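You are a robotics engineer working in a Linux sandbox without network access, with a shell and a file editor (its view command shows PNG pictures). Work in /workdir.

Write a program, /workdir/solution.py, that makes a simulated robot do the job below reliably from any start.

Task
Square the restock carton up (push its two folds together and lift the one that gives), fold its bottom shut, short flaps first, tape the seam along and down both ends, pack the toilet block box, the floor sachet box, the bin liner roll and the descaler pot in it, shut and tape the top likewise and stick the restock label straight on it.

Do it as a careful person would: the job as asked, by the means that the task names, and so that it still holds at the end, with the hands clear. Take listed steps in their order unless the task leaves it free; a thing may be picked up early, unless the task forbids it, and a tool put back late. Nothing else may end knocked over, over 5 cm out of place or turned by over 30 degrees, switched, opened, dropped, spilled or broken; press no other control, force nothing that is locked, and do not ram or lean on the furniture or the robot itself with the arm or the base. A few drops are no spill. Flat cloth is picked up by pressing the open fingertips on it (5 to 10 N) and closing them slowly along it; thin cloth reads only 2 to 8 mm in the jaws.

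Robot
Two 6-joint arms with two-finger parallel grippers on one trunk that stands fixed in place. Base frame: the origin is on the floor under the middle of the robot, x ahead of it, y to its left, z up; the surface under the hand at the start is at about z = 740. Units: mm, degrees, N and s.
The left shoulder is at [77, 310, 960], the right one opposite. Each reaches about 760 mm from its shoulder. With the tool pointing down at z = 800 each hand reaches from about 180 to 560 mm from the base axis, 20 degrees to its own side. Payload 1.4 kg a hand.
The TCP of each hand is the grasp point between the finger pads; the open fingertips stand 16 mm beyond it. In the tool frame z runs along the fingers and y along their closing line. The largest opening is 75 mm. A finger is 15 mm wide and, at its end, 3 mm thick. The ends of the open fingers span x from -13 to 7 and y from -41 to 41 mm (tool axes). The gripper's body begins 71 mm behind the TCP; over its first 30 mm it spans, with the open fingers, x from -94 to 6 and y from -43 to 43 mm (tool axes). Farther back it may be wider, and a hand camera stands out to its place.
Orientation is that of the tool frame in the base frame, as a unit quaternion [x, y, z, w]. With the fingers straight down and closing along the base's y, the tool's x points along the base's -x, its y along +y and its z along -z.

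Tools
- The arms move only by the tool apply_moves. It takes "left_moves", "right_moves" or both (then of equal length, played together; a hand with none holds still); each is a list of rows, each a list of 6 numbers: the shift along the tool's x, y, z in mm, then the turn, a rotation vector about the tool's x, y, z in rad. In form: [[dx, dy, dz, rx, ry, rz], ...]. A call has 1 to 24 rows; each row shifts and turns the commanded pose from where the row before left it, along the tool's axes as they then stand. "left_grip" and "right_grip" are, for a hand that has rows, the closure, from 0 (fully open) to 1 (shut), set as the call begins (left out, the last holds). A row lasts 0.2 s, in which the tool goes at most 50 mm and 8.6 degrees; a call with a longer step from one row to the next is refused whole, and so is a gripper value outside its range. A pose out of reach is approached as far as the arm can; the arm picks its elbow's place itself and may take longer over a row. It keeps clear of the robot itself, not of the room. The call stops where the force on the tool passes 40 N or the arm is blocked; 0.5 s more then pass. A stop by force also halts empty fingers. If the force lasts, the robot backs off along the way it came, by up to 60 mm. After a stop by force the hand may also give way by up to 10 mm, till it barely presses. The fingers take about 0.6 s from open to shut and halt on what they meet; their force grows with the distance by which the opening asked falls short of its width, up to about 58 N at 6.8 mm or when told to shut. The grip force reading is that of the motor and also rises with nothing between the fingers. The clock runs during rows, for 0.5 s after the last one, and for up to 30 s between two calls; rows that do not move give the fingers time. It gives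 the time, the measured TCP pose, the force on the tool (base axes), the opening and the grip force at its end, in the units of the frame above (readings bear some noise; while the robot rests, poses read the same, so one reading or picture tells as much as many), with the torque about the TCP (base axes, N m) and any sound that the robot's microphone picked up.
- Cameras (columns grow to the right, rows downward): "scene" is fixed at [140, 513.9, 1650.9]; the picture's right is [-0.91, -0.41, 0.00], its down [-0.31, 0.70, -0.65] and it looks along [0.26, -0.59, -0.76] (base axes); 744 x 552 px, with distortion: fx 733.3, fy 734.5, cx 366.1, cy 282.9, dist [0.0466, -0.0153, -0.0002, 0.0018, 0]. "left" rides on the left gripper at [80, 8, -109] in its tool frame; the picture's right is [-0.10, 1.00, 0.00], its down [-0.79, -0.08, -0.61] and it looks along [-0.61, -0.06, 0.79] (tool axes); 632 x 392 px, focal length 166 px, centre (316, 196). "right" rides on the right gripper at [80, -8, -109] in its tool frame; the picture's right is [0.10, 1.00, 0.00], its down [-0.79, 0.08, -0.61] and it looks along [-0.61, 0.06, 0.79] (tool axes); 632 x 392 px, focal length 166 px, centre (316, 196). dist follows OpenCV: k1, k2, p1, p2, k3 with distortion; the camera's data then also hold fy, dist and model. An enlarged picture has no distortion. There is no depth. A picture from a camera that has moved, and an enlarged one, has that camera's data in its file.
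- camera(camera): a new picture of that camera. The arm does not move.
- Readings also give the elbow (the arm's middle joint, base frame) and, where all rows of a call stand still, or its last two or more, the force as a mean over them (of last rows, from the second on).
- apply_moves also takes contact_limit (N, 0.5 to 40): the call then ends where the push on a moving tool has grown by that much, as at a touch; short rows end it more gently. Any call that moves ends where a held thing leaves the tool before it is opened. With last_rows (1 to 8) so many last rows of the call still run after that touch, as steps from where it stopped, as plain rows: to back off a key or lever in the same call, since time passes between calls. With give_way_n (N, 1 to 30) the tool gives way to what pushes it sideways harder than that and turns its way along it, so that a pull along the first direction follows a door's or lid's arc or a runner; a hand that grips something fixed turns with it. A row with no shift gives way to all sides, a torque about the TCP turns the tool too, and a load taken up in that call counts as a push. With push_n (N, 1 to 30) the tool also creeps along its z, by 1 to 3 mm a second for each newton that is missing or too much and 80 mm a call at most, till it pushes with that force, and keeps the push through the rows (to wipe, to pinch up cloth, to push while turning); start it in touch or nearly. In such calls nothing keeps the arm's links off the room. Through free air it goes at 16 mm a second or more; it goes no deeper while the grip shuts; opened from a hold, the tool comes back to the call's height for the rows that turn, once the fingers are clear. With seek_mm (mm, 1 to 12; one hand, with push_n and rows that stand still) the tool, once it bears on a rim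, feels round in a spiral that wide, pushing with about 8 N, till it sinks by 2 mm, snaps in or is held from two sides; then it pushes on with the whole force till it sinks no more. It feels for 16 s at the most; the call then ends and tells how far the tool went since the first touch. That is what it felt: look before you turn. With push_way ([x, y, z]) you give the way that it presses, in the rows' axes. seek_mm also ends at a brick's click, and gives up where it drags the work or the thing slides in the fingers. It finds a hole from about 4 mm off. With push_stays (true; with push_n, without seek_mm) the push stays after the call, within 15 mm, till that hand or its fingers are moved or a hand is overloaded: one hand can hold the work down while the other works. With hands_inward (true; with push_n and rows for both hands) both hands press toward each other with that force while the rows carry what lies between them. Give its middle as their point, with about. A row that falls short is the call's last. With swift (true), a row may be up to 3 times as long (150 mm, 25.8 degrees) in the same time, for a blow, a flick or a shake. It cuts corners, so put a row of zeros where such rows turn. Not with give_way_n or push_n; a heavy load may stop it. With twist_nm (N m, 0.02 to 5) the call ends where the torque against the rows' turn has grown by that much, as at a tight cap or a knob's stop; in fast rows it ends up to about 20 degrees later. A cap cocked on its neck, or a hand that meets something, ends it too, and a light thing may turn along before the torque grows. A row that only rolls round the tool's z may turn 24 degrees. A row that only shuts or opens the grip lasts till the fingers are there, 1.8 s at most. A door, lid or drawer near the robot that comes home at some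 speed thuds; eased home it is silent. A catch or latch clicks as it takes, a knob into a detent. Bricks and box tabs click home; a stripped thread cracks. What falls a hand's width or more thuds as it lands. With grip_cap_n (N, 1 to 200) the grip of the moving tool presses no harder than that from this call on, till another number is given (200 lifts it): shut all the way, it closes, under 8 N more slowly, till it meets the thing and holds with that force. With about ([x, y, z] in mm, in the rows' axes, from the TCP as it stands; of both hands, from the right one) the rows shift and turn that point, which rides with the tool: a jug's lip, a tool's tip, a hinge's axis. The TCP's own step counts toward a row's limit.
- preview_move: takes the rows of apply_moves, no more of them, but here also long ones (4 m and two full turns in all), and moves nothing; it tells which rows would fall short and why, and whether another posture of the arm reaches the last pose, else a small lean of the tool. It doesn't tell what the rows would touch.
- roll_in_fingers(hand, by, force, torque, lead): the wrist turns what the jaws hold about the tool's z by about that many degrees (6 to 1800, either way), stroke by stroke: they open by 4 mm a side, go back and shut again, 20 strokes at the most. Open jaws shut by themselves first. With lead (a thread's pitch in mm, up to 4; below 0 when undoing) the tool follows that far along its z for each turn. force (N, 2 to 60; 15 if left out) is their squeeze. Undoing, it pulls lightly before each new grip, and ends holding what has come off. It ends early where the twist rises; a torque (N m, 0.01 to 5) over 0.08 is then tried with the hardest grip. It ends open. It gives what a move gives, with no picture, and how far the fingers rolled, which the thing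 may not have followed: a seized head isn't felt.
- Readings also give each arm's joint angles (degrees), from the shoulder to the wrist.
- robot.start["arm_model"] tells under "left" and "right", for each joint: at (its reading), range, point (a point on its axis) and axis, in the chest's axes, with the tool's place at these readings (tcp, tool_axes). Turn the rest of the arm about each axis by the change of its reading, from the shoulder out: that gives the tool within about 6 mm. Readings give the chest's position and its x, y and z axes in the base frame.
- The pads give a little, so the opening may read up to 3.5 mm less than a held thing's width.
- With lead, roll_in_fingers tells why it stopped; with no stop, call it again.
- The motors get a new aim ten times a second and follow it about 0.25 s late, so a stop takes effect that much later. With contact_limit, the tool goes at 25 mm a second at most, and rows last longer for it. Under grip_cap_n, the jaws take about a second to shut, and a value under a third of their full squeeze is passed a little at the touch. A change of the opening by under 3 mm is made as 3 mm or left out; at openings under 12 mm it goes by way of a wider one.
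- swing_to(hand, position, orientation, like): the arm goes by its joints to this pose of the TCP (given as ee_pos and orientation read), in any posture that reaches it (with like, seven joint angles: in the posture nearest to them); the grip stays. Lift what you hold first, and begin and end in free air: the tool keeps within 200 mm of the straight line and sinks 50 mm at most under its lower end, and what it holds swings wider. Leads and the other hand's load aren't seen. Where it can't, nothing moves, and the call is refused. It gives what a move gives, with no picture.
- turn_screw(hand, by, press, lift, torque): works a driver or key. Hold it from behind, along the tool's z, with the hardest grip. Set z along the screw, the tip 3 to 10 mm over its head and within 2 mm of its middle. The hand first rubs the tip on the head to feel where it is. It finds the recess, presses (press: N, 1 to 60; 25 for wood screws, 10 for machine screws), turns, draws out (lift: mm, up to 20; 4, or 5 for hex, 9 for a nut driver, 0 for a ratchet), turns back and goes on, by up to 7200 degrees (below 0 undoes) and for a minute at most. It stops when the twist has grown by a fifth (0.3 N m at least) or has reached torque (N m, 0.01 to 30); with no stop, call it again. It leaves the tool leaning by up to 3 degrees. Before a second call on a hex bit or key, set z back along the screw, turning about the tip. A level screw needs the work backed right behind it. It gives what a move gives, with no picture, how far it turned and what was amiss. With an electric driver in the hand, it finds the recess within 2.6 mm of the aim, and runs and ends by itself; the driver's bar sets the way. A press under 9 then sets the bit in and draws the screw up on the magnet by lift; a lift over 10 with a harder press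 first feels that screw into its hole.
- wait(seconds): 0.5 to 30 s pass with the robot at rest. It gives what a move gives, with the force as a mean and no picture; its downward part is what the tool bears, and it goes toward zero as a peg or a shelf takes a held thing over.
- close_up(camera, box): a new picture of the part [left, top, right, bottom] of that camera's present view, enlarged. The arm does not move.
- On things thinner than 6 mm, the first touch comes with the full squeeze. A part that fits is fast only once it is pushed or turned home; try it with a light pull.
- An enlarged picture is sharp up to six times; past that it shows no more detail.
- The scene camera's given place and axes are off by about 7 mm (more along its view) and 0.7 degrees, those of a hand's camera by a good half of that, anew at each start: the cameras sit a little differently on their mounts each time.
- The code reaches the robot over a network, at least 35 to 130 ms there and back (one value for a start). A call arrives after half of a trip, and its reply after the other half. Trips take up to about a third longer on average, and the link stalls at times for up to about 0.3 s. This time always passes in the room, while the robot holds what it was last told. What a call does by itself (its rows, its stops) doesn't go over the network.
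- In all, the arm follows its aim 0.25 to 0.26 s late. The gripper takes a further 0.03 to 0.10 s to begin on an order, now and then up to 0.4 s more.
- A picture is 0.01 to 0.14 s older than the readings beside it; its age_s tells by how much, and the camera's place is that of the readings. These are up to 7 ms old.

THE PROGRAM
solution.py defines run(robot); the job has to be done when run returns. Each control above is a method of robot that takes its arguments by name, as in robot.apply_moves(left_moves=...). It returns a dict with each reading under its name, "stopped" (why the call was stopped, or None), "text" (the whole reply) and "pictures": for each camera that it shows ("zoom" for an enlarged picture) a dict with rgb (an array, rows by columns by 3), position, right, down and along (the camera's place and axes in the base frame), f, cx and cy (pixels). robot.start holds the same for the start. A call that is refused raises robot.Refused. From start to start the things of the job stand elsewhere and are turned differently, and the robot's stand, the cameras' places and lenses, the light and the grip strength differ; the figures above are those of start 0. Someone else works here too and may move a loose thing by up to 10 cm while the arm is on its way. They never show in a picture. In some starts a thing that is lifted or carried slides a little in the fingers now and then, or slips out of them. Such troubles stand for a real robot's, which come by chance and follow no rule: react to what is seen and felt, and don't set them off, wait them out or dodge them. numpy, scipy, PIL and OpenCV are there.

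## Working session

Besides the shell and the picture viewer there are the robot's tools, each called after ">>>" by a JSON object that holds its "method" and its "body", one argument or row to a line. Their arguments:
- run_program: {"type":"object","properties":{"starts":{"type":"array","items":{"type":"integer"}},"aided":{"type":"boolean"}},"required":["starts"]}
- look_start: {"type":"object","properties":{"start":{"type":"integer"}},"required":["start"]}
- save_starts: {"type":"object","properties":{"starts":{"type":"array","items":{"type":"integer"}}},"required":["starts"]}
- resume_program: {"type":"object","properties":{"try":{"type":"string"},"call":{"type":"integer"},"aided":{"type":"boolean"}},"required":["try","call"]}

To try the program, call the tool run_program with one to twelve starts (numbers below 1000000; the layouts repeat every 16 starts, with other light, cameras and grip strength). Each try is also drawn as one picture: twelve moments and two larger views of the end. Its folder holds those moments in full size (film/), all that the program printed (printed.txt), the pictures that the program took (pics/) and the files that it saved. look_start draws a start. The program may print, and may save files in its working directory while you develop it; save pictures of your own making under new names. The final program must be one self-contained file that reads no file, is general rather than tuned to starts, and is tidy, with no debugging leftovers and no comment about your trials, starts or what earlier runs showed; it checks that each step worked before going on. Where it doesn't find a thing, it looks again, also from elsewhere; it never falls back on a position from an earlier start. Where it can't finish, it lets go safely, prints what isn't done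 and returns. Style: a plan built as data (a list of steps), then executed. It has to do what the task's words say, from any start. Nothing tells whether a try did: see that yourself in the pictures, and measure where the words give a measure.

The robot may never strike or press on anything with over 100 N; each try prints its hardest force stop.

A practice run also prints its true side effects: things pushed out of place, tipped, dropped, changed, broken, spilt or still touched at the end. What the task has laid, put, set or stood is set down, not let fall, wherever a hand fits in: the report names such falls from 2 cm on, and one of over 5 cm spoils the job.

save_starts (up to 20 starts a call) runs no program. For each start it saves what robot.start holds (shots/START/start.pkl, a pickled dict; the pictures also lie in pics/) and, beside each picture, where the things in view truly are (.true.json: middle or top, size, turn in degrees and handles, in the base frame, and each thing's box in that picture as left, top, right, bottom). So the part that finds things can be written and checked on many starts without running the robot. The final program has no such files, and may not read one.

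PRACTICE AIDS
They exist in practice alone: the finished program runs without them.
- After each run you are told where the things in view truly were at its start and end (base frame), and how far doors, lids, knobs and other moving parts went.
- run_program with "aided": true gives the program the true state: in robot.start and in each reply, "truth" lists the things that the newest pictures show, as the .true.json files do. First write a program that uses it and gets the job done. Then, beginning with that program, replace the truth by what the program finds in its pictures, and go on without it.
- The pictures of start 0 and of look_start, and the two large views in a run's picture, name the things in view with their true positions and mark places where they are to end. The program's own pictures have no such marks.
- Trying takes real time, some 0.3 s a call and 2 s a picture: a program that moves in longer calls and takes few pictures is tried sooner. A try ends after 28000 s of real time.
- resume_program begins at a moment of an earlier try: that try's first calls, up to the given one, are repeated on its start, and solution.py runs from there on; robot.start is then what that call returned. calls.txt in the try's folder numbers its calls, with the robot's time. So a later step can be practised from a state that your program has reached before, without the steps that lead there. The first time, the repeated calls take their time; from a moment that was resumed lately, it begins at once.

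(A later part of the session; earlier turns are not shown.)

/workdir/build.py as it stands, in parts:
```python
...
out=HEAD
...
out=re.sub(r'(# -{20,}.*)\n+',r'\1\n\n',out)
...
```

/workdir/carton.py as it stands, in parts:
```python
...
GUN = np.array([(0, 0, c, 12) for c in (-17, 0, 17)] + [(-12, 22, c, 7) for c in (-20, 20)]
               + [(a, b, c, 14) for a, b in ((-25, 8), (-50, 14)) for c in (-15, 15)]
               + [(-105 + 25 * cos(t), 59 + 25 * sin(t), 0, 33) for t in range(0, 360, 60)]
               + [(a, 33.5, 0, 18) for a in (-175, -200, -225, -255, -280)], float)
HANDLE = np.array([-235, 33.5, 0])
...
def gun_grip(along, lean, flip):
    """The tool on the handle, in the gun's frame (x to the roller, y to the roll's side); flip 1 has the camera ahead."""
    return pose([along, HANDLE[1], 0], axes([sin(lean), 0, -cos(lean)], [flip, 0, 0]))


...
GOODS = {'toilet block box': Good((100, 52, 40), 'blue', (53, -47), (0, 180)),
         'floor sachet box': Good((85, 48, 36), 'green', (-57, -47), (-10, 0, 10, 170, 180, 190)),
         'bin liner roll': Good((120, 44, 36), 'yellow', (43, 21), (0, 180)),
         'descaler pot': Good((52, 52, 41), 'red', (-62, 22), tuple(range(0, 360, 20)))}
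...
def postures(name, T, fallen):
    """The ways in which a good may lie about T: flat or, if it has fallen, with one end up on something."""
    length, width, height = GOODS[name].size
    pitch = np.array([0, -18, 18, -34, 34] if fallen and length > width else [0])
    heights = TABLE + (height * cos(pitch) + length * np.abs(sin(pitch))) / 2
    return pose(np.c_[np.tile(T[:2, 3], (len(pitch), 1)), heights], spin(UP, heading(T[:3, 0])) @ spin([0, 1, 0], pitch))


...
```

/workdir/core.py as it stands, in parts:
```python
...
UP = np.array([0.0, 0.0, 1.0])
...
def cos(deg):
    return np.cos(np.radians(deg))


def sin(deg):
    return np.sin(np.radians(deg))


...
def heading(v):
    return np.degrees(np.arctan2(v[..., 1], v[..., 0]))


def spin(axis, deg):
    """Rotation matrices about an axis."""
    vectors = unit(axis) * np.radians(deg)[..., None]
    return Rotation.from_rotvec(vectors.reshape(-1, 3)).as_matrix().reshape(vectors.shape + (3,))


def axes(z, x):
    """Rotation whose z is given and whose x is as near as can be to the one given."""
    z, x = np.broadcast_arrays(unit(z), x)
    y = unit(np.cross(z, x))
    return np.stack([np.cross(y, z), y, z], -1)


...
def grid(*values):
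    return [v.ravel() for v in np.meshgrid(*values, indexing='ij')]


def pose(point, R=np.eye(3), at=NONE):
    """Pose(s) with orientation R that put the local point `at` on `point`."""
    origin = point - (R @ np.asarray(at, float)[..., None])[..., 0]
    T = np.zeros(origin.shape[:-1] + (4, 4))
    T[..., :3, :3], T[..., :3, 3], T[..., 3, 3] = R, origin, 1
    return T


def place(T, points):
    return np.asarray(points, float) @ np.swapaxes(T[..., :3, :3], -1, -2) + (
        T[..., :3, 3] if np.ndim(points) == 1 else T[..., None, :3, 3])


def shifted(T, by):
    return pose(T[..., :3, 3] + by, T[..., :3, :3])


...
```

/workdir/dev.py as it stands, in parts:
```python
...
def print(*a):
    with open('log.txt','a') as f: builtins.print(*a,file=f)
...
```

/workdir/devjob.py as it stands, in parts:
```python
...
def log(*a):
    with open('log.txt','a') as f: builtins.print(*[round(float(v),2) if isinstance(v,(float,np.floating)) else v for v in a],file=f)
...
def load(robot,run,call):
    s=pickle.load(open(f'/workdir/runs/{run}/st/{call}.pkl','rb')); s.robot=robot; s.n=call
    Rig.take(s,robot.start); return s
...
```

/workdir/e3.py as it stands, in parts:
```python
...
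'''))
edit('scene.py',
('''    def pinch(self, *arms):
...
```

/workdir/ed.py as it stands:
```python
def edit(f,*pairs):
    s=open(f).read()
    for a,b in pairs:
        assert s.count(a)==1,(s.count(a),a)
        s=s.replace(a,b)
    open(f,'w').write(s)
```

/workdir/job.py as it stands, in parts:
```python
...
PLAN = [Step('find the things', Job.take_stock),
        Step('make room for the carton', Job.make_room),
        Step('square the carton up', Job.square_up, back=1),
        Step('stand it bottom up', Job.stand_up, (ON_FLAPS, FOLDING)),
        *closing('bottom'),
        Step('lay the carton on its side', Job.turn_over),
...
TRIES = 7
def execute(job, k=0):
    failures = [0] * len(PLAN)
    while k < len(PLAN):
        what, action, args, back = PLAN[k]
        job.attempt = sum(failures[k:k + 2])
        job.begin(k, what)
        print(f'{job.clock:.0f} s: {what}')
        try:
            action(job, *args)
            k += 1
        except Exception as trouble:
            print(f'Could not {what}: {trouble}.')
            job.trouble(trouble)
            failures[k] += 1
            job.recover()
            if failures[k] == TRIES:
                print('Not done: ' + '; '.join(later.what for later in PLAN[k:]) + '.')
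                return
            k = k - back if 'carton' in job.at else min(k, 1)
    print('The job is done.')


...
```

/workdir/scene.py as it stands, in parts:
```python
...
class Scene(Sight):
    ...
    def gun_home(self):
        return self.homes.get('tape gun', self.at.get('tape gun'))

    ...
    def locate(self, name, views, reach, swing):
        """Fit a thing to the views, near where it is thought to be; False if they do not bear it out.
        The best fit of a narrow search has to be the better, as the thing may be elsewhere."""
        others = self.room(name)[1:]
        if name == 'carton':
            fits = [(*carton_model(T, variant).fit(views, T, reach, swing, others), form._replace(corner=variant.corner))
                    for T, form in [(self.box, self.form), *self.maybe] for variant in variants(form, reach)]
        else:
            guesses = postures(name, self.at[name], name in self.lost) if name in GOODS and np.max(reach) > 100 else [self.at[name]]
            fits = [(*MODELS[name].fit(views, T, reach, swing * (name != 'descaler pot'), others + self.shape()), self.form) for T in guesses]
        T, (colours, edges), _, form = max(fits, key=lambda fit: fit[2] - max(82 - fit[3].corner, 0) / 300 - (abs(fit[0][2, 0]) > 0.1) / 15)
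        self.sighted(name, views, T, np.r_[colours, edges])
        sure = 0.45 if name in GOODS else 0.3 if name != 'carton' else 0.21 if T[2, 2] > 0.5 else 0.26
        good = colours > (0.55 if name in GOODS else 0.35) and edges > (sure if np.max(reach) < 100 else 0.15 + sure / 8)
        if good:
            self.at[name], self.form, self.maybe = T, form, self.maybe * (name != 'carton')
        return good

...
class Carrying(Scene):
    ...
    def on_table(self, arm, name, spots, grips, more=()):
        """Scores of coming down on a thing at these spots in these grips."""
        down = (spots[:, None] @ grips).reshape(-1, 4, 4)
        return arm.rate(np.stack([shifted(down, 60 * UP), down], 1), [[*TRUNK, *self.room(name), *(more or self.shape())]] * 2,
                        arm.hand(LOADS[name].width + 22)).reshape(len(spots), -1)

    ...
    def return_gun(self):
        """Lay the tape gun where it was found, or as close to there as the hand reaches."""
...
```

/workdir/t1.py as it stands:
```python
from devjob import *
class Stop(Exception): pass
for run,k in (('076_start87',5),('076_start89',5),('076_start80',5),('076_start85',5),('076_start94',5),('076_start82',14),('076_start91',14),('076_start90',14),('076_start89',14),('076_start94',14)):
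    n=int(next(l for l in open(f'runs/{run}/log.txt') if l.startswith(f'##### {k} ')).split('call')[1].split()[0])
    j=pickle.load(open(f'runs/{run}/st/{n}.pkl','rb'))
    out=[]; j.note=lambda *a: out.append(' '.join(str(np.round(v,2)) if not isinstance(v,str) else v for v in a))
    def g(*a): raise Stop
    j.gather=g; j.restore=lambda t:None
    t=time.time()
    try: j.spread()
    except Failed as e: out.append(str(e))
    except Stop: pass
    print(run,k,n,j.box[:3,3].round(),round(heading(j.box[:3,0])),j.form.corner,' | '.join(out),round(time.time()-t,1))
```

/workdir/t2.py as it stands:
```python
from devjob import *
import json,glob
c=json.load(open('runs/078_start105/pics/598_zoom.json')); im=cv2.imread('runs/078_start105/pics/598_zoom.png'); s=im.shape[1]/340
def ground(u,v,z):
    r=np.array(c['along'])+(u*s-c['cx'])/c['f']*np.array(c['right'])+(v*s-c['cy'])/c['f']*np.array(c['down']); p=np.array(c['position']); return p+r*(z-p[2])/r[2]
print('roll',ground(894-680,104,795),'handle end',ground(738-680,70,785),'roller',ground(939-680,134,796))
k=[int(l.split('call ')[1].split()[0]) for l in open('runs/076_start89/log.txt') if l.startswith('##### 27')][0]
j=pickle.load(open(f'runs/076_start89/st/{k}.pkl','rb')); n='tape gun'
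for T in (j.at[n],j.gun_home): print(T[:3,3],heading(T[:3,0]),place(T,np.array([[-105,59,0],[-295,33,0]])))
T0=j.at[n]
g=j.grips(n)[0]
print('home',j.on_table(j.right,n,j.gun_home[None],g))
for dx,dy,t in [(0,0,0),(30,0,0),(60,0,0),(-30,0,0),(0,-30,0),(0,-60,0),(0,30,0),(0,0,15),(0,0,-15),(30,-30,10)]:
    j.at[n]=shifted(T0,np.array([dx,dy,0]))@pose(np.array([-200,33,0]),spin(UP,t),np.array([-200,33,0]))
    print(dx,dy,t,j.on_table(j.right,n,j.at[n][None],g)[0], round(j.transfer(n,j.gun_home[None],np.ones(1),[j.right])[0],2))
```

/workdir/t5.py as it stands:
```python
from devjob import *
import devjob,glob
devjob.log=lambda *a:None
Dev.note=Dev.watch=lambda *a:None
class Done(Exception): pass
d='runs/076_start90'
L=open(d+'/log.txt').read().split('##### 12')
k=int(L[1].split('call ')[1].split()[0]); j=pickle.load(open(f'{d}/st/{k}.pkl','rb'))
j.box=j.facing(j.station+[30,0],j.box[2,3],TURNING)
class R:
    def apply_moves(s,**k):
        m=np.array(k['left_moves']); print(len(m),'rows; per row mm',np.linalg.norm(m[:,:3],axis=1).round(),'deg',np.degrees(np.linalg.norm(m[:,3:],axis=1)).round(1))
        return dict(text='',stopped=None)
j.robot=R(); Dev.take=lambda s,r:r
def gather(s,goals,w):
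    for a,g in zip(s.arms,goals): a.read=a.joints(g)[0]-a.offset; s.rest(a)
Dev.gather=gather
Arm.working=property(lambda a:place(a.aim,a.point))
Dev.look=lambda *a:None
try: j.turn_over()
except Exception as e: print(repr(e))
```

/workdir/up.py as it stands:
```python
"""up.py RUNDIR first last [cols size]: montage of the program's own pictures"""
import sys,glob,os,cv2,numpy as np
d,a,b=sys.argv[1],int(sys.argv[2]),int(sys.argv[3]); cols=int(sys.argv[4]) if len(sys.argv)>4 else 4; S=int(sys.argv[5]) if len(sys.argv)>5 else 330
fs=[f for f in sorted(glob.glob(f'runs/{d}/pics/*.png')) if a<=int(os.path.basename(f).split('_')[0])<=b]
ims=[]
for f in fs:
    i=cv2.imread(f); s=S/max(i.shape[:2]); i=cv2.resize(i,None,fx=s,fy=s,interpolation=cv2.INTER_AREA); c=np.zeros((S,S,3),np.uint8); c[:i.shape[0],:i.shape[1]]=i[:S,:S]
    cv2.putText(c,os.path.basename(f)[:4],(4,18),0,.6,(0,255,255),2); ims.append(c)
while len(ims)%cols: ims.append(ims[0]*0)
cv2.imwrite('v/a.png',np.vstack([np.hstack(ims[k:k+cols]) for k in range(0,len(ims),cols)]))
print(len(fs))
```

```bash
cd /workdir && cat > e1.py <<'EOF'
from ed import edit
edit('job.py',
("""    failures = [0] * len(PLAN)
    while k < len(PLAN):
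        what, action, args, back = PLAN[k]
""","""    failures, undone = [0] * len(PLAN), []
    while k < len(PLAN):
        what, action, args, back, vital = PLAN[k]
"""),
("""            if failures[k] == TRIES:
                print('Not done: ' + '; '.join(later.what for later in PLAN[k:]) + '.')
                return
            k = k - back if 'carton' in job.at else min(k, 1)
    print('The job is done.')
""","""            if failures[k] < TRIES:
                k = k - back if 'carton' in job.at else min(k, 1)
            else:
                given_up = PLAN[k:None if vital else k + 1]
                undone += [later.what for later in given_up]
                k += len(given_up)
    print('Not done: ' + '; '.join(undone) + '.' if undone else 'The job is done.')
"""))
edit('scene.py',
("""            guesses = postures(name, self.at[name], name in self.lost) if name in GOODS and np.max(reach) > 100 else [self.at[name]]
""","""            fallen = name in self.lost or abs(self.at[name][2, 0]) > 0.1
            guesses = postures(name, self.at[name], fallen) if name in GOODS and np.max(reach) > 100 else [self.at[name]]
"""))
EOF
python3 e1.py; export OMP_NUM_THREADS=1; (timeout 200 python3 t5.py > v/t5.txt 2>&1 &  timeout 200 python3 t1.py > v/t1.txt 2>&1 & wait); cat v/t5.txt v/t1.txt; nproc
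```

```text
7 rows; per row mm [14.  7.  7.  7. 11.  6.  6.] deg [0.8 0.  0.  0.  0.4 0.1 0. ]
5 rows; per row mm [12. 12. 12. 12. 12.] deg [2.5 2.5 2.5 2.5 2.5]
21 rows; per row mm [18.  7.  7.  7.  6.  6.  6.  6.  6.  6.  6.  6.  6.  5.  4.  5.  4.  4.  4.  3.  3.] deg [1.5 0.9 0.9 0.9 0.9 0.9 1.8 1.8 1.8 1.8 1.8 1.8 1.8 1.8 3.3 3.5 3.  3.  3.  3.1 3.1]
11 rows; per row mm [ 5.  5.  5. 13.  9.  9. 12. 11. 11. 11. 11.] deg [3.4 3.5 3.5 0.  0.1 0.1 1.5 0.2 0.2 0.2 0.2]
18 rows; per row mm [13.  8.  8.  9.  9.  9.  9.  9.  9.  9. 12. 13. 13. 10. 11.  8.  8.  8.] deg [5.  4.2 4.2 4.2 4.2 4.2 4.2 4.3 4.3 4.4 4.4 4.5 1.5 0.  0.1 0.  0.  0. ]
076_start87 5 132 [ 438. -131.  876.] 100 82 astride both score 1.01 [ 0.6 -0.6 -0.5] [ 0.3  0.7 -0.7] 0.7
076_start89 5 151 [ 472. -132.  876.] 100 82 astride both score 0.86 [ 0.6 -0.6 -0.5] [ 0.2  0.9 -0.3] 0.5
076_start80 5 137 [ 437. -129.  876.] 99 82 astride both score 1.01 [ 0.6 -0.6 -0.5] [ 0.3  0.8 -0.5] 0.6
076_start85 5 198 [ 441. -134.  876.] 100 82 astride both score 1.01 [ 0.6 -0.6 -0.5] [ 0.3  0.7 -0.7] 0.6
076_start94 5 193 [ 435. -115.  876.] 100 88 astride both score 0.99 [ 0.6 -0.6 -0.5] [ 0.3  0.8 -0.5] 0.6
076_start82 14 385 [ 397. -142.  793.] 110 90 astride both score 0.81 [ 0.7 -0.5 -0.5] [ 0.1  0.9 -0.3] 0.7
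076_start91 14 420 [ 467. -132.  793.] 101 90 astride both score 0.99 [ 0.6 -0.6 -0.5] [ 0.3  0.8 -0.5] 0.6
076_start90 14 435 [ 414. -147.  793.] 103 90 astride both score 0.99 [ 0.6 -0.6 -0.5] [ 0.3  0.8 -0.5] 0.6
076_start89 14 360 [ 448. -126.  793.] 99 90 astride both score 1.0 [ 0.6 -0.6 -0.5] [ 0.3  0.8 -0.5] 0.6
076_start94 14 482 [ 435. -135.  793.] 103 90 astride both score 0.99 [ 0.6 -0.6 -0.5] [ 0.3  0.8 -0.5] 0.6
1
```

```bash
cd /workdir && sed -n 255,424p scene.py; sed -n 484,505p scene.py; sed -n 537,557p scene.py
```

```text
        """Poses of the tool, in a thing's frame, in which the jaws take it by its sides, and how handy they are."""
        if name == 'tape gun':
            lean, flip = grid(np.arange(15, 51, 7), [1, -1])
            return np.array([gun_grip(-200, *pair) for pair in zip(lean, flip)]), -lean / 300
        length, width, height = GOODS[name].size
        offsets, turns = (np.linspace(-1, 1, 5), [0, 180]) if length > width else ([0], np.arange(0, 360, 20))
        cants = [-20, 0, 20] if name == 'bin liner roll' else [0]
        along, lean, cant, turn = grid(np.multiply(offsets, 0.35 * (length - width)), np.arange(-48, 49, 8), cants, turns)
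        points = np.c_[along, 0 * along, height / 2 - 12 + np.abs(cant) / 10]
        R = spin(UP, turn) @ spin([1, 0, 0], cant) @ leaning(0, lean, 0)
        return pose(points, R), -np.abs(along) / 80 - np.abs(lean) / 300 - np.abs(cant) / 100

    def on_table(self, arm, name, spots, grips, more=()):
        """Scores of coming down on a thing at these spots in these grips."""
        down = (spots[:, None] @ grips).reshape(-1, 4, 4)
        return arm.rate(np.stack([shifted(down, 60 * UP), down], 1), [[*TRUNK, *self.room(name), *(more or self.shape())]] * 2,
                        arm.hand(LOADS[name].width + 22)).reshape(len(spots), -1)

    def free_spots(self, name, xs, ys, turns, keep_out):
        """Poses in which a thing could lie on the table, clear of all else."""
        x, y, turn = grid(xs, ys, turns)
        height = TABLE + GOODS[name].size[2] / 2 if name in GOODS else self.at[name][2, 3]
        spots = pose(np.c_[x, y, 0 * x + height], spin(UP, turn))[np.hypot(x - 60, np.abs(y) - 300) < 660]
        balls = LOADS[name].balls
        body = place(spots, balls[:, :3])
        clear = clearance(body, balls[:, 3], self.room(name)[1:] + self.shape()) > 28
        return spots[clear & (clearance(body, balls[:, 3], keep_out) > 5) & ((self.inside(body) - balls[:, 3]).min(1) > 10)]

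    def transfer(self, name, spots, worth, arms):
        """The best way to bring a thing to one of these spots: its score, the arm, the grip and the spot."""
        grips, liking = self.grips(name)
        order = np.argsort(-worth)[:80]
        ways = [(-1, None, None, None)]
        for arm in arms if len(spots) else ():
            picks = self.on_table(arm, name, self.at[name][None], grips)[0]
            ks = np.argsort(-picks.clip(None, 1) - liking)[:24]
            both = np.minimum(self.on_table(arm, name, spots[order], grips[ks]), picks[ks]).clip(None, 1)
            least = np.minimum(both, worth[order, None])
            i, k = np.unravel_index(np.argmax(least + (both + worth[order, None]) / 4 + liking[ks]), both.shape)
            ways.append((least[i, k], arm, grips[ks[k]], spots[order[i]]))
        return max(ways, key=lambda way: way[0])

    def hold(self, name, arm, grip, origin):
        """Take note of what a hand holds, and how."""
        load, inside = LOADS[name], np.linalg.inv(grip)
        arm.held, arm.weight = np.c_[place(inside, load.balls[:, :3]), load.balls[:, 3]], (load.weight, place(inside, load.middle))
        self.held = name, arm, grip, origin

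    def grasp(self, name, arm, grip):
        load = LOADS[name]
        self.reach(arm, shifted(self.at[name] @ grip, 65 * UP), min(load.width + 34, 75))
        self.confirm(name, [arm])
        down = self.at[name] @ grip
        self.homes.setdefault(name, self.at[name])
        self.go(arm, [shifted(down, 45 * UP), down], width=min(load.width + 24, 75), mm=12)
        if arm.tip[2] > place(down, TIP)[2] + 14:
            raise Failed(f'the jaws do not get down round the {name}')
        self.go(arm, down, width=0, grip_cap_n=load.squeeze)
        self.watch('gripped', 400, self.at[name][:3, 3])
        if abs(arm.width - load.width + 2) > 6:
            self.go(arm, down, width=min(load.width + 24, 75), grip_cap_n=200)
            raise Failed(f'the {name} is not in the jaws')
        self.hold(name, arm, grip, self.at.pop(name))

    def fetch(self, name, arm, grip):
        self.grasp(name, arm, grip)
        self.go(arm, shifted(arm.aim, 60 * UP), mm=15)

    def lower(self, way, opening=24, dodges=()):
        """Lower the held thing along tool poses, let it go and draw back the same way.
        If it lands too high, try again with the last poses shifted by each dodge; with
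        no dodges, ease the grip, so that a thing which has tilted in the jaws can right itself."""
        name, arm, grip, _ = self.held
        self.go(arm, way[:-1], mm=23)
        for dodge in (*dodges, None):
            self.go(arm, way[-1], mm=9)
            self.watch('lowered', 400, way[-1][:3, 3])
            if not dodges and arm.now[2, 3] > way[-1][2, 3] + 12:
                self.go(arm, [way[-1]] * 6, width=0, grip_cap_n=7)
                self.watch('eased', 400, way[-1][:3, 3])
            if arm.now[2, 3] < way[-1][2, 3] + (16 if dodges else 26):
                break
            if dodge is None:
                self.go(arm, way[-1], width=0, grip_cap_n=LOADS[name].squeeze)
                self.go(arm, way[-2::-1], mm=23)
                raise Failed(f'something is in the way of the {name}')
            self.go(arm, way[:-5:-1], mm=15)
            way = np.r_[way[:-4], shifted(way[-4:], dodge)]
            self.go(arm, way[-4:-1], mm=12)
        arm.held, arm.weight, arm.point = NOTHING, (0.0, NONE), TIP
        self.go(arm, way[-1])
        self.go(arm, way[-1], width=min(LOADS[name].width + opening, 75), grip_cap_n=200)
        self.at[name], self.held = way[-1] @ np.linalg.inv(grip), None
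        self.go(arm, way[-2::-1], mm=23)

    def set_down(self, spot=None):
        """Set the held thing on the table, if no spot is given where it was taken from."""
        name, arm, grip, origin = self.held
        way = shifted((origin if spot is None else spot) @ grip, np.outer([65, 25, 0], UP))
        self.reach(arm, way[0])
        self.lower(way, 38 if name == 'tape gun' else 24)

    def carry(self, name, score, arm, grip, spot):
        self.note('carry', name, 'score', score, *(() if arm is None else (arm.name, spot[:2, 3].round(), round(heading(spot[:3, 0])))))
        if score <= 0:
            raise Failed(f'there is no place to put the {name}')
        self.park(self.other(arm))
        self.fetch(name, arm, grip)
        self.set_down(spot)

    def in_carton(self, arm, name, grips, box):
        """For each grip, the best tool pose in which a good comes to rest at its place in the carton, and its score."""
        (_, width, height), _, (x, y), turns = GOODS[name]
        turn, cant, inward = grid(turns, [12, 18, 24, 30] if y < 0 else [-4, 0, 4, 8], [0, 7])
        foot = np.c_[x - np.sign(x) * inward, y + 0 * cant, INSIDE + np.abs(sin(cant)) * width / 2]
        spots = box @ pose(foot, spin([1, 0, 0], cant * np.sign(y)) @ spin(UP, turn), -UP * height / 2)
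        down = spots[:, None] @ grips
        obstacles = [*TRUNK, *self.room(name, 'flat carton'), *carton(box, NARROWEST)]
        scores = arm.rate(down.reshape(-1, 1, 4, 4), [obstacles], arm.hand(width + 6)).reshape(len(spots), -1)
        best = (scores.clip(None, 1.3) - cant[:, None] / 100 - inward[:, None] / 25).argmax(0), np.arange(len(grips))
        return down[best], scores[best]

    def way_in(self, arm, name, grip, down):
        """Tool poses that lead a good down between the flaps, as far from them as can be, and their score."""
        load = LOADS[name]
        hand = np.r_[arm.hand(load.width + 6), np.c_[place(np.linalg.inv(grip), load.balls[:, :3]), load.balls[:, 3] - 4]]
        blocks, wide = carton(self.box, NARROWEST), carton(self.box, WIDEST)
        obstacles = [[*TRUNK, *self.room(name)[1:], *blocks[::3], *blocks[1::3], *wide[7::3]]]
        nudges = np.transpose(grid([-9, 0, 9], [-6, 0, 6], [21], [-0.09, 0, 0.09], [-0.09, 0, 0.09], [0]))
        R, effort = self.box[:3, :3], np.count_nonzero(nudges, axis=1) / 60
        shifts, turns = nudges[:, :3] @ R.T, R @ motion(nudges)[:, :3, :3] @ R.T
        ways = [(0, [down], 9)]
        for k in range(11):
            picks = np.flatnonzero(~nudges[:, 0].astype(bool) | (k > 1))
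            poses = np.concatenate([pose(way[0][:3, 3] + shifts[picks], turns[picks] @ way[0][:3, :3]) for _, way, _ in ways])
            scores = arm.rate(poses[:, None], obstacles, hand).reshape(len(ways), -1)
            costs = [[way[0]] for way in ways] + 4 * np.exp(-2 * scores.clip(None, 1.6)) + effort[picks]
            order = np.argsort(costs, axis=None)
            order = order[np.sort(np.unique(poses[order].reshape(-1, 16).round(1), axis=0, return_index=True)[1])[:12]]
            ways = [(costs.flat[i], [poses[i], *ways[i // len(picks)][1]], min(ways[i // len(picks)][2], scores.flat[i])) for i in order]
        return np.array(ways[0][1]), ways[0][2]

    def staging(self, name, box, keep_out, interim=-1.0):
        """The best way to bring a good to a free spot from where one hand can put it in the carton.
        A spot from where it can merely be taken again is worth `interim`."""
        grips, (length, width, _) = self.grips(name)[0], GOODS[name].size
        spots = self.free_spots(name, np.arange(-55, 640, 45), np.arange(-815, 420, 45), np.arange(0, 180 if length > width else 1, 20), keep_out)
        worth, standing = np.full(len(spots), -1.0), carton(box, WIDEST)
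        for arm in self.arms if len(spots) else ():
            scores = self.in_carton(arm, name, grips, box)[1].clip(interim)
            ks = np.argsort(-scores - RANDOM.uniform(0, 0.01, len(scores)))[:18]
            worth = np.maximum(worth, np.minimum(self.on_table(arm, name, spots, grips[ks], standing), scores[ks]).max(1))
        return self.transfer(name, spots, worth - np.linalg.norm(spots[:, :3, 3] - self.at[name][:3, 3], axis=1) / 9000, self.arms)

    def intrusion(self, name, keep_out):
        balls = LOADS[name].balls
        return -clearance(place(self.at[name], balls[:, :3]), balls[:, 3], keep_out)

    def make_way(self, name):
        """Move the other good that is most in the way of taking this one or of handing it over. False if none can be."""
        others = [other for other in GOODS if other in self.at and other != name]
        with self.without(*others):
            spot = self.staging(name, self.box, [])[3]
        keep_out = [(np.array([T[:3, 3] for T in (spot, self.at[name]) if T is not None]), np.array([105.0]))]
        for other in sorted(others, key=lambda other: -self.intrusion(other, keep_out)):
            way = self.staging(other, self.box, keep_out, 0.45) if self.intrusion(other, keep_out) > 0 else (0,)
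            if way[0] > 0.1:
                self.carry(other, *way)
                return True
        return False
            with suppress(Failed):
                self.look(name, 220, 180)
            if not self.within(name):
                raise Failed(f'the {name} has not come into the carton')
        self.packed[name] = self.at.pop(name)
        if not (views and self.locate('carton', views, 20, 8)):
            self.look('carton')

    def gun_readying(self):
        """The best way to lay the tape gun so that the right hand can take it in the grip that it needs for taping."""
        name, right = 'tape gun', self.right
        spots = self.free_spots(name, np.arange(300, 720, 30), np.arange(-720, -300, 30), np.arange(-20, 90, 10), self.keep_out(45))
        worth = self.on_table(right, name, spots, TAPING_GRIP[None])[:, 0].clip(None, 1.5) if len(spots) else np.zeros(0)
        worth -= np.linalg.norm(place(spots, GUN_MIDDLE) - place(self.gun_home, GUN_MIDDLE), axis=1) / 600
        return self.transfer(name, spots, worth, [right])

    def ready_gun(self):
        ease = self.on_table(self.right, 'tape gun', self.at['tape gun'][None], TAPING_GRIP[None]).max()
        if ease < 0.6:
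            way = self.gun_readying()
            if way[0] > ease or ease < -0.5:
                self.carry('tape gun', *way)
            self.realign(arm)
        if self.held:
            self.park(self.other(self.held[1]))
            self.set_down()
        self.clear()

    def find_carton(self):
        """Look for the carton; until its flaps hold it square, it may have fallen flat again."""
        try:
            for name in {'carton', 'flat carton'} & set(self.at):
                self.look(name, 50, 20)
        except Failed:
            if 'carton' not in self.at or self.form.corner == 90:
                raise
            box, self.at['flat carton'] = self.at.pop('carton'), self.flat
            try:
                self.look('flat carton', 200, 60)
            except Failed:
                self.box, self.flat = box, self.at.pop('flat carton')
                raise
            self.form = Form()
```

```bash
cd /workdir && cat > t6.py <<'EOF'
from devjob import *
import devjob
devjob.log=lambda *a:None
class Stop(Exception): pass
for run in ('076_start89','076_start85','076_start90'):
  k=[int(l.split('call ')[1].split()[0]) for l in open(f'runs/{run}/log.txt') if l.startswith('##### 27')][0]
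  j=pickle.load(open(f'runs/{run}/st/{k}.pkl','rb')); n='tape gun'
  T0=j.at[n]; out=[]
  j.note=lambda *a:None
  j.carry=lambda name,score,arm,grip,spot: out.append((round(float(score),2), None if spot is None else int(np.linalg.norm(place(spot,GUN[:,:3])-place(j.gun_home,GUN[:,:3]),axis=-1).max())))
  for dx,dy,t in [(0,0,0),(30,0,0),(60,0,0),(-30,0,0),(0,-30,0),(0,-60,0),(0,30,0),(0,0,15),(0,0,-15),(30,-30,10),(60,-40,30),(-40,-60,-30)]:
    j.at[n]=shifted(T0,np.array([dx,dy,0]))@pose(np.array([-200,33,0]),spin(UP,t),np.array([-200,33,0]))
    j.attempt=1
    j.return_gun()
  print(run,T0[:2,3].round(),round(heading(T0[:3,0])),j.gun_home[:2,3].round(),round(heading(j.gun_home[:3,0])),out)
EOF
python3 t6.py; grep -v "^$" runs/078_start105/printed.txt | tail -30; grep -v "^$" runs/078_start102/printed.txt | tail -24
```

```text
076_start89 [ 597. -511.] 40 [ 695. -697.] 10 [(0.46, 13), (0.46, 13), (-1.0, None), (0.46, 13), (0.05, 29), (-1.0, None), (0.46, 13), (-1.0, None), (0.46, 13), (-1.0, None), (-1.0, None), (0.46, 13)]
076_start85 [ 293. -656.] 0 [ 213. -713.] -47 [(0.46, 14), (0.46, 14), (0.46, 14), (0.46, 14), (0.46, 14), (0.46, 14), (0.46, 14), (0.46, 14), (0.46, 14), (0.46, 14), (0.46, 14), (0.46, 14)]
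076_start90 [ 556. -609.] 32 [ 623. -698.] -1 [(0.6, 0), (0.6, 0), (-1.0, None), (0.6, 0), (-1.0, None), (-1.0, None), (0.6, 0), (0.6, 0), (0.6, 0), (-1.0, None), (-1.0, None), (0.6, 0)]
403 s: shut the near bottom flap
427 s: bend the far bottom flap
450 s: shut the far bottom flap
466 s: tape the bottom
570 s: lay the carton on its side
634 s: stand it on its bottom
674 s: spread the long top flaps
716 s: pack the toilet block box
757 s: pack the floor sachet box
808 s: pack the bin liner roll
879 s: pack the descaler pot
922 s: lay the tape gun ready
922 s: spread the long top flaps
922 s: fold the short top flaps in
950 s: bend the near top flap over them
994 s: shut the near top flap
1014 s: bend the far top flap
1036 s: shut the far top flap
1052 s: tape the top
1158 s: put the tape gun back
Could not put the tape gun back: the robot stopped: stopped in row 5 (right hand): the held thing left the tool; the commanded pose is now the measured one.
1193 s: put the tape gun back
Could not put the tape gun back: there is no place to put the tape gun.
1206 s: put the tape gun back
Could not put the tape gun back: there is no place to put the tape gun.
1219 s: put the tape gun back
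Could not put the tape gun back: there is no place to put the tape gun.
1232 s: put the tape gun back
Could not put the tape gun back: there is no place to put the tape gun.
Not done: put the tape gun back; turn the carton for the label; peel the label off; lay the label on the carton; press the label down; draw the hands clear.
298 s: fold the short bottom flaps in
340 s: bend the near bottom flap over them
386 s: shut the near bottom flap
410 s: bend the far bottom flap
436 s: shut the far bottom flap
454 s: tape the bottom
560 s: lay the carton on its side
624 s: stand it on its bottom
662 s: spread the long top flaps
716 s: pack the toilet block box
832 s: pack the floor sachet box
Could not pack the floor sachet box: the robot stopped: stopped in row 5 (left hand): the held thing left the tool; the commanded pose is now the measured one.
While letting go: the floor sachet box is not to be found.
While letting go: the floor sachet box is not to be found.
While letting go: the floor sachet box is not to be found.
943 s: pack the floor sachet box
Could not pack the floor sachet box: the floor sachet box is not to be found.
1004 s: pack the floor sachet box
Could not pack the floor sachet box: no hand can bring the floor sachet box into the carton.
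1057 s: pack the floor sachet box
Could not pack the floor sachet box: no hand can bring the floor sachet box into the carton.
1074 s: pack the floor sachet box
Could not pack the floor sachet box: no hand can bring the floor sachet box into the carton.
Not done: pack the floor sachet box; pack the bin liner roll; pack the descaler pot; lay the tape gun ready; spread the long top flaps; fold the short top flaps in; bend the near top flap over them; shut the near top flap; bend the far top flap; shut the far top flap; tape the top; put the tape gun back; turn the carton for the label; peel the label off; lay the label on the carton; press the label down; draw the hands clear.
```

```bash
cd /workdir && grep -n "def gun_grip" -B12 -A12 carton.py; grep -n "def rate" -A32 core.py; cat > t7.py <<'EOF'
from devjob import *
import devjob
devjob.log=lambda *a:None
for run in ('076_start89','076_start90'):
  k=[int(l.split('call ')[1].split()[0]) for l in open(f'runs/{run}/log.txt') if l.startswith('##### 27')][0]
  j=pickle.load(open(f'runs/{run}/st/{k}.pkl','rb')); n='tape gun'
  T0=j.at[n]
  for dx,dy,t in [(0,0,0),(60,0,0),(0,-30,0),(0,-60,0),(0,0,15),(30,-30,10),(60,-40,30)]:
    T=shifted(T0,np.array([dx,dy,0]))@pose(np.array([-200,33,0]),spin(UP,t),np.array([-200,33,0]))
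    print(run,dx,dy,t,place(T,np.array([-200,33,0]))[:2].round())
    for along in (-200,-230,-260):
      g=np.array([gun_grip(along,l,f) for l in (0,15,29,43,57,68) for f in (1,-1)])
      print('   ',along,j.on_table(j.right,n,T[None],g)[0].reshape(-1,2).max(1).round(1), j.on_table(j.right,n,j.gun_home[None],g)[0].reshape(-1,2).max(1).round(1))
EOF
python3 t7.py
```

```text
69-
70-TAPE = rectangle(-122, 122, -24, 24, TOP + 0.5)
71-FLOOR = block(pose([500, 0, TABLE - 500]), (3000, 3000, 1000))
72-GUN = np.array([(0, 0, c, 12) for c in (-17, 0, 17)] + [(-12, 22, c, 7) for c in (-20, 20)]
73-               + [(a, b, c, 14) for a, b in ((-25, 8), (-50, 14)) for c in (-15, 15)]
74-               + [(-105 + 25 * cos(t), 59 + 25 * sin(t), 0, 33) for t in range(0, 360, 60)]
75-               + [(a, 33.5, 0, 18) for a in (-175, -200, -225, -255, -280)], float)
76-HANDLE = np.array([-235, 33.5, 0])
77-GUN_MIDDLE = np.array([-130, 45, 0])
78-GUN_RING = np.array([-105, 59, 26]) + 37 * level(np.arange(95, 266, 4))      # the part of it that the holding hand sees
79-
80-
81:def gun_grip(along, lean, flip):
82-    """The tool on the handle, in the gun's frame (x to the roller, y to the roll's side); flip 1 has the camera ahead."""
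83-    return pose([along, HANDLE[1], 0], axes([sin(lean), 0, -cos(lean)], [flip, 0, 0]))
84-
85-
86-TAPING_GRIP = gun_grip(-195, 12, 1)
87-
88-
89-def slipped(slips):
90-    """The taping grip after the gun has slid ahead and aside (mm) and pivoted (degrees) between the pads."""
91-    pivot = TAPING_GRIP[:3, 3]
92-    return np.linalg.inv(pose(pivot + slips * [1, 1, 0], spin([0, 1, 0], slips[..., 2]), pivot)) @ TAPING_GRIP
93-
281:    def rate(self, tracks, obstacles, hand):
282-        """Score candidate tracks (N, K, 4, 4) by joint room and by clearance; 0 is just feasible.
283-
284-        `obstacles` holds one list for each of the K moments."""
285-        q, room = self.joints(tracks)
286-        jump = np.abs(np.diff(q, axis=1)).max((1, 2), initial=0)
287-        room = np.minimum(room.min(1), 70 - jump)
288-        gap = np.full(len(tracks), 25.0)
289-        for k in np.argsort(np.abs(np.linspace(-1, 1, tracks.shape[1])))[::-1]:
290-            alive = (room > 0) & (gap > -10)
291-            if alive.any():
292-                gap[alive] = np.minimum(gap[alive], self.gap(q[alive, k], hand, obstacles[k]))
293-        return np.minimum(room / 15, np.where(room > 0, gap / 12, -1))
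294-
295-    def stroke(self, points, obstacles, hand, liking=0, tip=TIP):
296-        """Poses that lead the fingertip through the points, turning the hand as little as room allows."""
297-        tracks = pose(np.asarray(points)[:, None], STANCES, tip)
298-        scores = np.array([self.rate(T[:, None], [near], hand) for T, near in zip(tracks, obstacles)])
299-        costs = np.where(scores > 0, 1 / scores.clip(0.02, 1.5) ** 2, 1e4 - scores) - liking
300-        total, back = costs[0], []
301-        for cost in costs[1:]:
302-            ways = total[NEIGHBOURS] + TURNS
303-            back.append(NEIGHBOURS[np.arange(len(ways)), ways.argmin(1)])
304-            total = ways.min(1) + cost
305-        picks = [total.argmin()]
306-        for before in back[::-1]:
307-            picks.insert(0, before[picks[0]])
308-        moments = np.arange(len(picks))
309-        return tracks[moments, picks], scores[moments, picks].min()
310-
311-    def route(self, goal, obstacles, hand, want=25):
312-        """Tool poses along a free way through joint space, found on a random road map."""
313-        ends = np.array([self.joints(self.aim)[0], self.joints(goal)[0]])
076_start89 0 0 0 [ 423. -616.]
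    -200 [ 1.   1.1  1.2  1.2  0.2 -1. ] [-1.  -1.  -1.  -1.   0.2 -1.7]
    -230 [ 1.   1.1  1.1  0.9  0.2 -1. ] [-1.  -1.  -1.   0.2  0.2 -1.4]
    -260 [ 1.   1.   0.9  0.5 -1.  -1.1] [-1.  -1.  -1.   0.8  0.2 -1. ]
076_start89 60 0 0 [ 483. -616.]
    -200 [-1. -1. -1. -1. -1. -1.] [-1.  -1.  -1.  -1.   0.2 -1.7]
    -230 [-1. -1. -1. -1. -1. -1.] [-1.  -1.  -1.   0.2  0.2 -1.4]
    -260 [-1. -1. -1. -1. -1. -1.] [-1.  -1.  -1.   0.8  0.2 -1. ]
076_start89 0 -30 0 [ 423. -646.]
    -200 [-1.   0.1  0.  -1.  -1.  -1. ] [-1.  -1.  -1.  -1.   0.2 -1.7]
    -230 [-1. -1. -1. -1. -1. -1.] [-1.  -1.  -1.   0.2  0.2 -1.4]
    -260 [-1.  -1.  -1.  -1.  -1.  -1.3] [-1.  -1.  -1.   0.8  0.2 -1. ]
076_start89 0 -60 0 [ 423. -676.]
    -200 [-1. -1. -1. -1. -1. -1.] [-1.  -1.  -1.  -1.   0.2 -1.7]
    -230 [-1.  -1.  -1.  -1.  -1.  -1.1] [-1.  -1.  -1.   0.2  0.2 -1.4]
    -260 [-1.  -1.  -1.  -1.  -1.  -1.4] [-1.  -1.  -1.   0.8  0.2 -1. ]
076_start89 0 0 15 [ 423. -616.]
    -200 [ 1.   0.7  0.2 -1.  -1.1 -1.7] [-1.  -1.  -1.  -1.   0.2 -1.7]
    -230 [ 0.9  0.5 -1.  -1.  -1.3 -1.9] [-1.  -1.  -1.   0.2  0.2 -1.4]
    -260 [ 0.8  0.  -1.  -1.  -1.4 -2.1] [-1.  -1.  -1.   0.8  0.2 -1. ]
076_start89 30 -30 10 [ 453. -646.]
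    -200 [-1.  -1.  -1.  -1.  -1.  -1.3] [-1.  -1.  -1.  -1.   0.2 -1.7]
    -230 [-1.  -1.  -1.  -1.  -1.  -1.5] [-1.  -1.  -1.   0.2  0.2 -1.4]
    -260 [-1.  -1.  -1.  -1.  -1.1 -1.8] [-1.  -1.  -1.   0.8  0.2 -1. ]
076_start89 60 -40 30 [ 483. -656.]
    -200 [-1.  -1.  -1.  -1.  -1.7 -2.3] [-1.  -1.  -1.  -1.   0.2 -1.7]
    -230 [-1.  -1.  -1.  -1.1 -1.8 -2.4] [-1.  -1.  -1.   0.2  0.2 -1.4]
    -260 [-1.  -1.  -1.  -1.2 -1.9 -2.5] [-1.  -1.  -1.   0.8  0.2 -1. ]
076_start90 0 0 0 [ 369. -687.]
    -200 [ 1.2  1.1  1.2  1.1  0.2 -1. ] [-1.   0.8  1.2  1.3  0.2 -2.1]
    -230 [ 1.2  1.2  1.1  0.8  0.1 -1. ] [-1.   1.2  1.2  1.3  0.2 -1.8]
    -260 [ 1.1  1.1  0.9  0.4 -1.  -1. ] [ 0.7  1.2  1.2  1.3  0.2 -1.4]
076_start90 60 0 0 [ 429. -687.]
    -200 [-1. -1. -1. -1. -1. -1.] [-1.   0.8  1.2  1.3  0.2 -2.1]
    -230 [-1. -1. -1. -1. -1. -1.] [-1.   1.2  1.2  1.3  0.2 -1.8]
    -260 [-1. -1. -1. -1. -1. -1.] [ 0.7  1.2  1.2  1.3  0.2 -1.4]
076_start90 0 -30 0 [ 369. -717.]
    -200 [-1. -1. -1. -1. -1. -1.] [-1.   0.8  1.2  1.3  0.2 -2.1]
    -230 [-1. -1. -1. -1. -1. -1.] [-1.   1.2  1.2  1.3  0.2 -1.8]
    -260 [-1.  -1.  -1.  -1.  -1.  -1.1] [ 0.7  1.2  1.2  1.3  0.2 -1.4]
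076_start90 0 -60 0 [ 369. -747.]
    -200 [-1. -1. -1. -1. -1. -1.] [-1.   0.8  1.2  1.3  0.2 -2.1]
    -230 [-1. -1. -1. -1. -1. -1.] [-1.   1.2  1.2  1.3  0.2 -1.8]
    -260 [-1.  -1.  -1.  -1.  -1.  -1.2] [ 0.7  1.2  1.2  1.3  0.2 -1.4]
076_start90 0 0 15 [ 369. -687.]
    -200 [ 1.2  0.9  0.2 -1.  -1.  -1.6] [-1.   0.8  1.2  1.3  0.2 -2.1]
    -230 [ 1.2  0.6 -1.  -1.  -1.1 -1.7] [-1.   1.2  1.2  1.3  0.2 -1.8]
    -260 [ 1.   0.1 -1.  -1.  -1.2 -1.9] [ 0.7  1.2  1.2  1.3  0.2 -1.4]
076_start90 30 -30 10 [ 399. -717.]
    -200 [-1.  -1.  -1.  -1.  -1.  -1.1] [-1.   0.8  1.2  1.3  0.2 -2.1]
    -230 [-1.  -1.  -1.  -1.  -1.  -1.4] [-1.   1.2  1.2  1.3  0.2 -1.8]
    -260 [-1.  -1.  -1.  -1.  -1.  -1.5] [ 0.7  1.2  1.2  1.3  0.2 -1.4]
076_start90 60 -40 30 [ 429. -727.]
    -200 [-1.  -1.  -1.  -1.  -1.4 -2.1] [-1.   0.8  1.2  1.3  0.2 -2.1]
    -230 [-1.  -1.  -1.  -1.  -1.5 -2.2] [-1.   1.2  1.2  1.3  0.2 -1.8]
    -260 [-1.  -1.  -1.  -1.  -1.6 -2.2] [ 0.7  1.2  1.2  1.3  0.2 -1.4]
```

```bash
cd /workdir && python3 t2.py 2>&1 | head -5; ls runs/078_start105/ | head -20; python3 - <<'EOF'
import glob,json
for f in glob.glob('/workdir/runs/078_start105/*.json')+glob.glob('/workdir/runs/078_start105/*.txt'):
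    print(f)
EOF
tail -12 runs/078_start105/calls.txt | cut -c1-200
```

```text
roll [ 453.1 -531.1  795. ] handle end [ 336.5 -640.6  785. ] roller [ 556.7 -512.2  796. ]
[ 596.6 -510.8  769. ] 40.47176424422072 [[ 478.4 -534.1  769. ]
 [ 350.8 -677.2  769. ]]
[ 694.7 -696.9  769. ] 10.19734743596451 [[ 580.9 -657.4  769. ]
 [ 398.5 -716.6  769. ]]
calls.txt
film
film.png
pics
printed.txt
solution.py
/workdir/runs/078_start105/calls.txt
/workdir/runs/078_start105/printed.txt
575 1232.5 s apply_moves
576 1232.6 s close_up
577 1235.2 s wait
578 1236.0 s apply_moves
579 1236.8 s apply_moves
580 1237.5 s apply_moves
581 1238.3 s swing_to
582 1239.1 s apply_moves
583 1239.9 s swing_to
584 1242.3 s apply_moves
585 1244.8 s apply_moves
586 1244.9 s close_up
```

```bash
cd /workdir && cat > e2.py <<'EOF'
from ed import edit
edit('carton.py',
("""def gun_grip(along, lean, flip):""","""def gun_grip(along, lean, flip, cant=0):"""),
("""    return pose([along, HANDLE[1], 0], axes([sin(lean), 0, -cos(lean)], [flip, 0, 0]))""",
 """    return pose([along, HANDLE[1], 0], spin([1, 0, 0], cant) @ axes([sin(lean), 0, -cos(lean)], [flip, 0, 0]))"""))
edit('scene.py',
("""            lean, flip = grid(np.arange(15, 51, 7), [1, -1])
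            return np.array([gun_grip(-200, *pair) for pair in zip(lean, flip)]), -lean / 300
""","""            lean, flip, cant = grid(np.arange(15, 51, 7), [1, -1], [0, -15, 15])
            return np.array([gun_grip(-200, *way) for way in zip(lean, flip, cant)]), -lean / 300 - np.abs(cant) / 12.5
"""))
EOF
python3 e2.py; python3 t6.py; python3 up.py runs/078_start102 425 445 4 480; grep -n "class View" -A30 sight.py | head -60; grep -n "def glance" -A22 scene.py core.py sight.py carton.py
```

```text
076_start89 [ 597. -511.] 40 [ 695. -697.] 10 [(0.46, 13), (0.46, 13), (0.6, 0), (0.46, 13), (0.05, 29), (0.6, 0), (0.46, 13), (0.6, 0), (0.46, 13), (0.6, 0), (-1.0, None), (0.46, 13)]
076_start85 [ 293. -656.] 0 [ 213. -713.] -47 [(0.46, 14), (0.46, 14), (0.46, 14), (0.46, 14), (0.46, 14), (0.46, 14), (0.46, 14), (0.46, 14), (0.46, 14), (0.46, 14), (0.46, 14), (0.46, 14)]
076_start90 [ 556. -609.] 32 [ 623. -698.] -1 [(0.6, 0), (0.6, 0), (0.6, 0), (0.6, 0), (0.6, 0), (0.6, 0), (0.6, 0), (0.6, 0), (0.6, 0), (0.6, 0), (0.17, 0), (0.6, 0)]
24:class View:
25-    """A picture from a hand's camera. It follows the arm's calibration."""
26-
27-    def __init__(self, picture, arm, arms):
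28-        self.arm, self.read, self.rgb, self.f = arm, arm.read, picture['rgb'], picture['f']
29-        self.middle = np.array([picture['cx'], picture['cy']]) - 0.5
30-        given = pose(np.array(picture['position']), axes(picture['along'], picture['right']))
31-        self.mount = np.linalg.inv(arm.tool(arm.read, true=False)) @ given
32-        self.open = self.past(arms)
33-
34-    @property
35-    def T(self):
36-        return self.arm.tool(self.read + self.arm.offset) @ self.arm.lens @ self.mount
37-
38-    def past(self, arms):
39-        """Mask of the pixels that no part of the robot covers."""
40-        height, width = self.rgb.shape[:2]
41-        rays = unit(self.rays(np.dstack(np.meshgrid(np.arange(2, width, 4), np.arange(2, height, 4)))))
42-        robot = np.zeros(rays.shape[:2], bool)
43-        for arm in arms:
44-            centres, radii = arm.spheres(arm.q, arm.hand())
45-            robot |= covered(rays, place(np.linalg.inv(self.T), centres), radii + (4 if arm is self.arm else 20))
46-        robot = ndimage.binary_dilation(robot, iterations=2)
47-        return cv2.resize(np.uint8(~robot), (width, height), interpolation=cv2.INTER_NEAREST)
48-
49-    def rays(self, pixels):
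50-        return np.concatenate([(pixels - self.middle) / self.f, np.ones_like(pixels[..., :1])], -1)
51-
52-    def pixels(self, points, frame=np.eye(4)):
53-        """Where points, given in one frame or in each of many, show in the picture."""
54-        lens = np.array([[self.f, 0, self.middle[0]], [0, self.f, self.middle[1]], [0, 0, 1]])
sight.py:362:    def glance(self, points, margin=25, arms=None):
sight.py-363-        """Enlarged views of some points, from each hand camera that has most of them in sight as it stands."""
sight.py-364-        views = []
sight.py-365-        for arm in arms or self.arms:
sight.py-366-            local = place(np.linalg.inv(arm.now @ arm.eye), points)
sight.py-367-            pixels = PICTURE / 2 + arm.focal * local[:, :2] / local[:, 2:].clip(1)
sight.py-368-            inside = (np.abs(pixels / PICTURE - 0.5) < 0.5).all(1)
sight.py-369-            far = np.median(local[:, 2])
sight.py-370-            if inside.mean() > 0.4 and far < 650:
sight.py-371-                low, high = pixels[inside].min(0), pixels[inside].max(0)
sight.py-372-                size = PICTURE * np.clip(((high - low + 2 * margin * arm.focal / far) / PICTURE).max(), 0.2, 1)
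sight.py-373-                corner = np.clip((low + high - size) / 2, 0, PICTURE - size)
sight.py-374-                views.append(self.snap(arm, np.r_[corner, corner + size]))
sight.py-375-        return views
sight.py-376-
sight.py-377-    def lookout(self, arm, points, far, obstacles, screens, avoid):
sight.py-378-        """A pose from which the arm's camera has a steep and whole view of some points, past the screens and
sight.py-379-        unlike the views to avoid. Returns it with its line of sight and its score."""
sight.py-380-        aside, ahead, k = grid([-0.4, 0, 0.4], [-0.3, -0.1], np.flatnonzero(STANCES[:, 2, 2] < -0.4)[::2])
sight.py-381-        rays = (STANCES[k] @ unit(np.c_[ahead, aside, 0 * aside + 1])[..., None])[..., 0]
sight.py-382-        steep = (rays[:, 2] < -0.6) & (rays[:, 2] > -0.95)
sight.py-383-        for ray in avoid:
sight.py-384-            steep &= rays @ ray < 0.9
Traceback (most recent call last):
  File "/workdir/up.py", line 10, in <module>
    cv2.imwrite('v/a.png',np.vstack([np.hstack(ims[k:k+cols]) for k in range(0,len(ims),cols)]))
                          ~~~~~~~~~^^^^^^^^^^^^^^^^^^^^^^^^^^^^^^^^^^^^^^^^^^^^^^^^^^^^^^^^^^^^
    return _nx.concatenate(arrs, 0, dtype=dtype, casting=casting)
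           ~~~~~~~~~~~~~~~^^^^^^^^^^^^^^^^^^^^^^^^^^^^^^^^^^^^^^^
ValueError: need at least one array to concatenate
```

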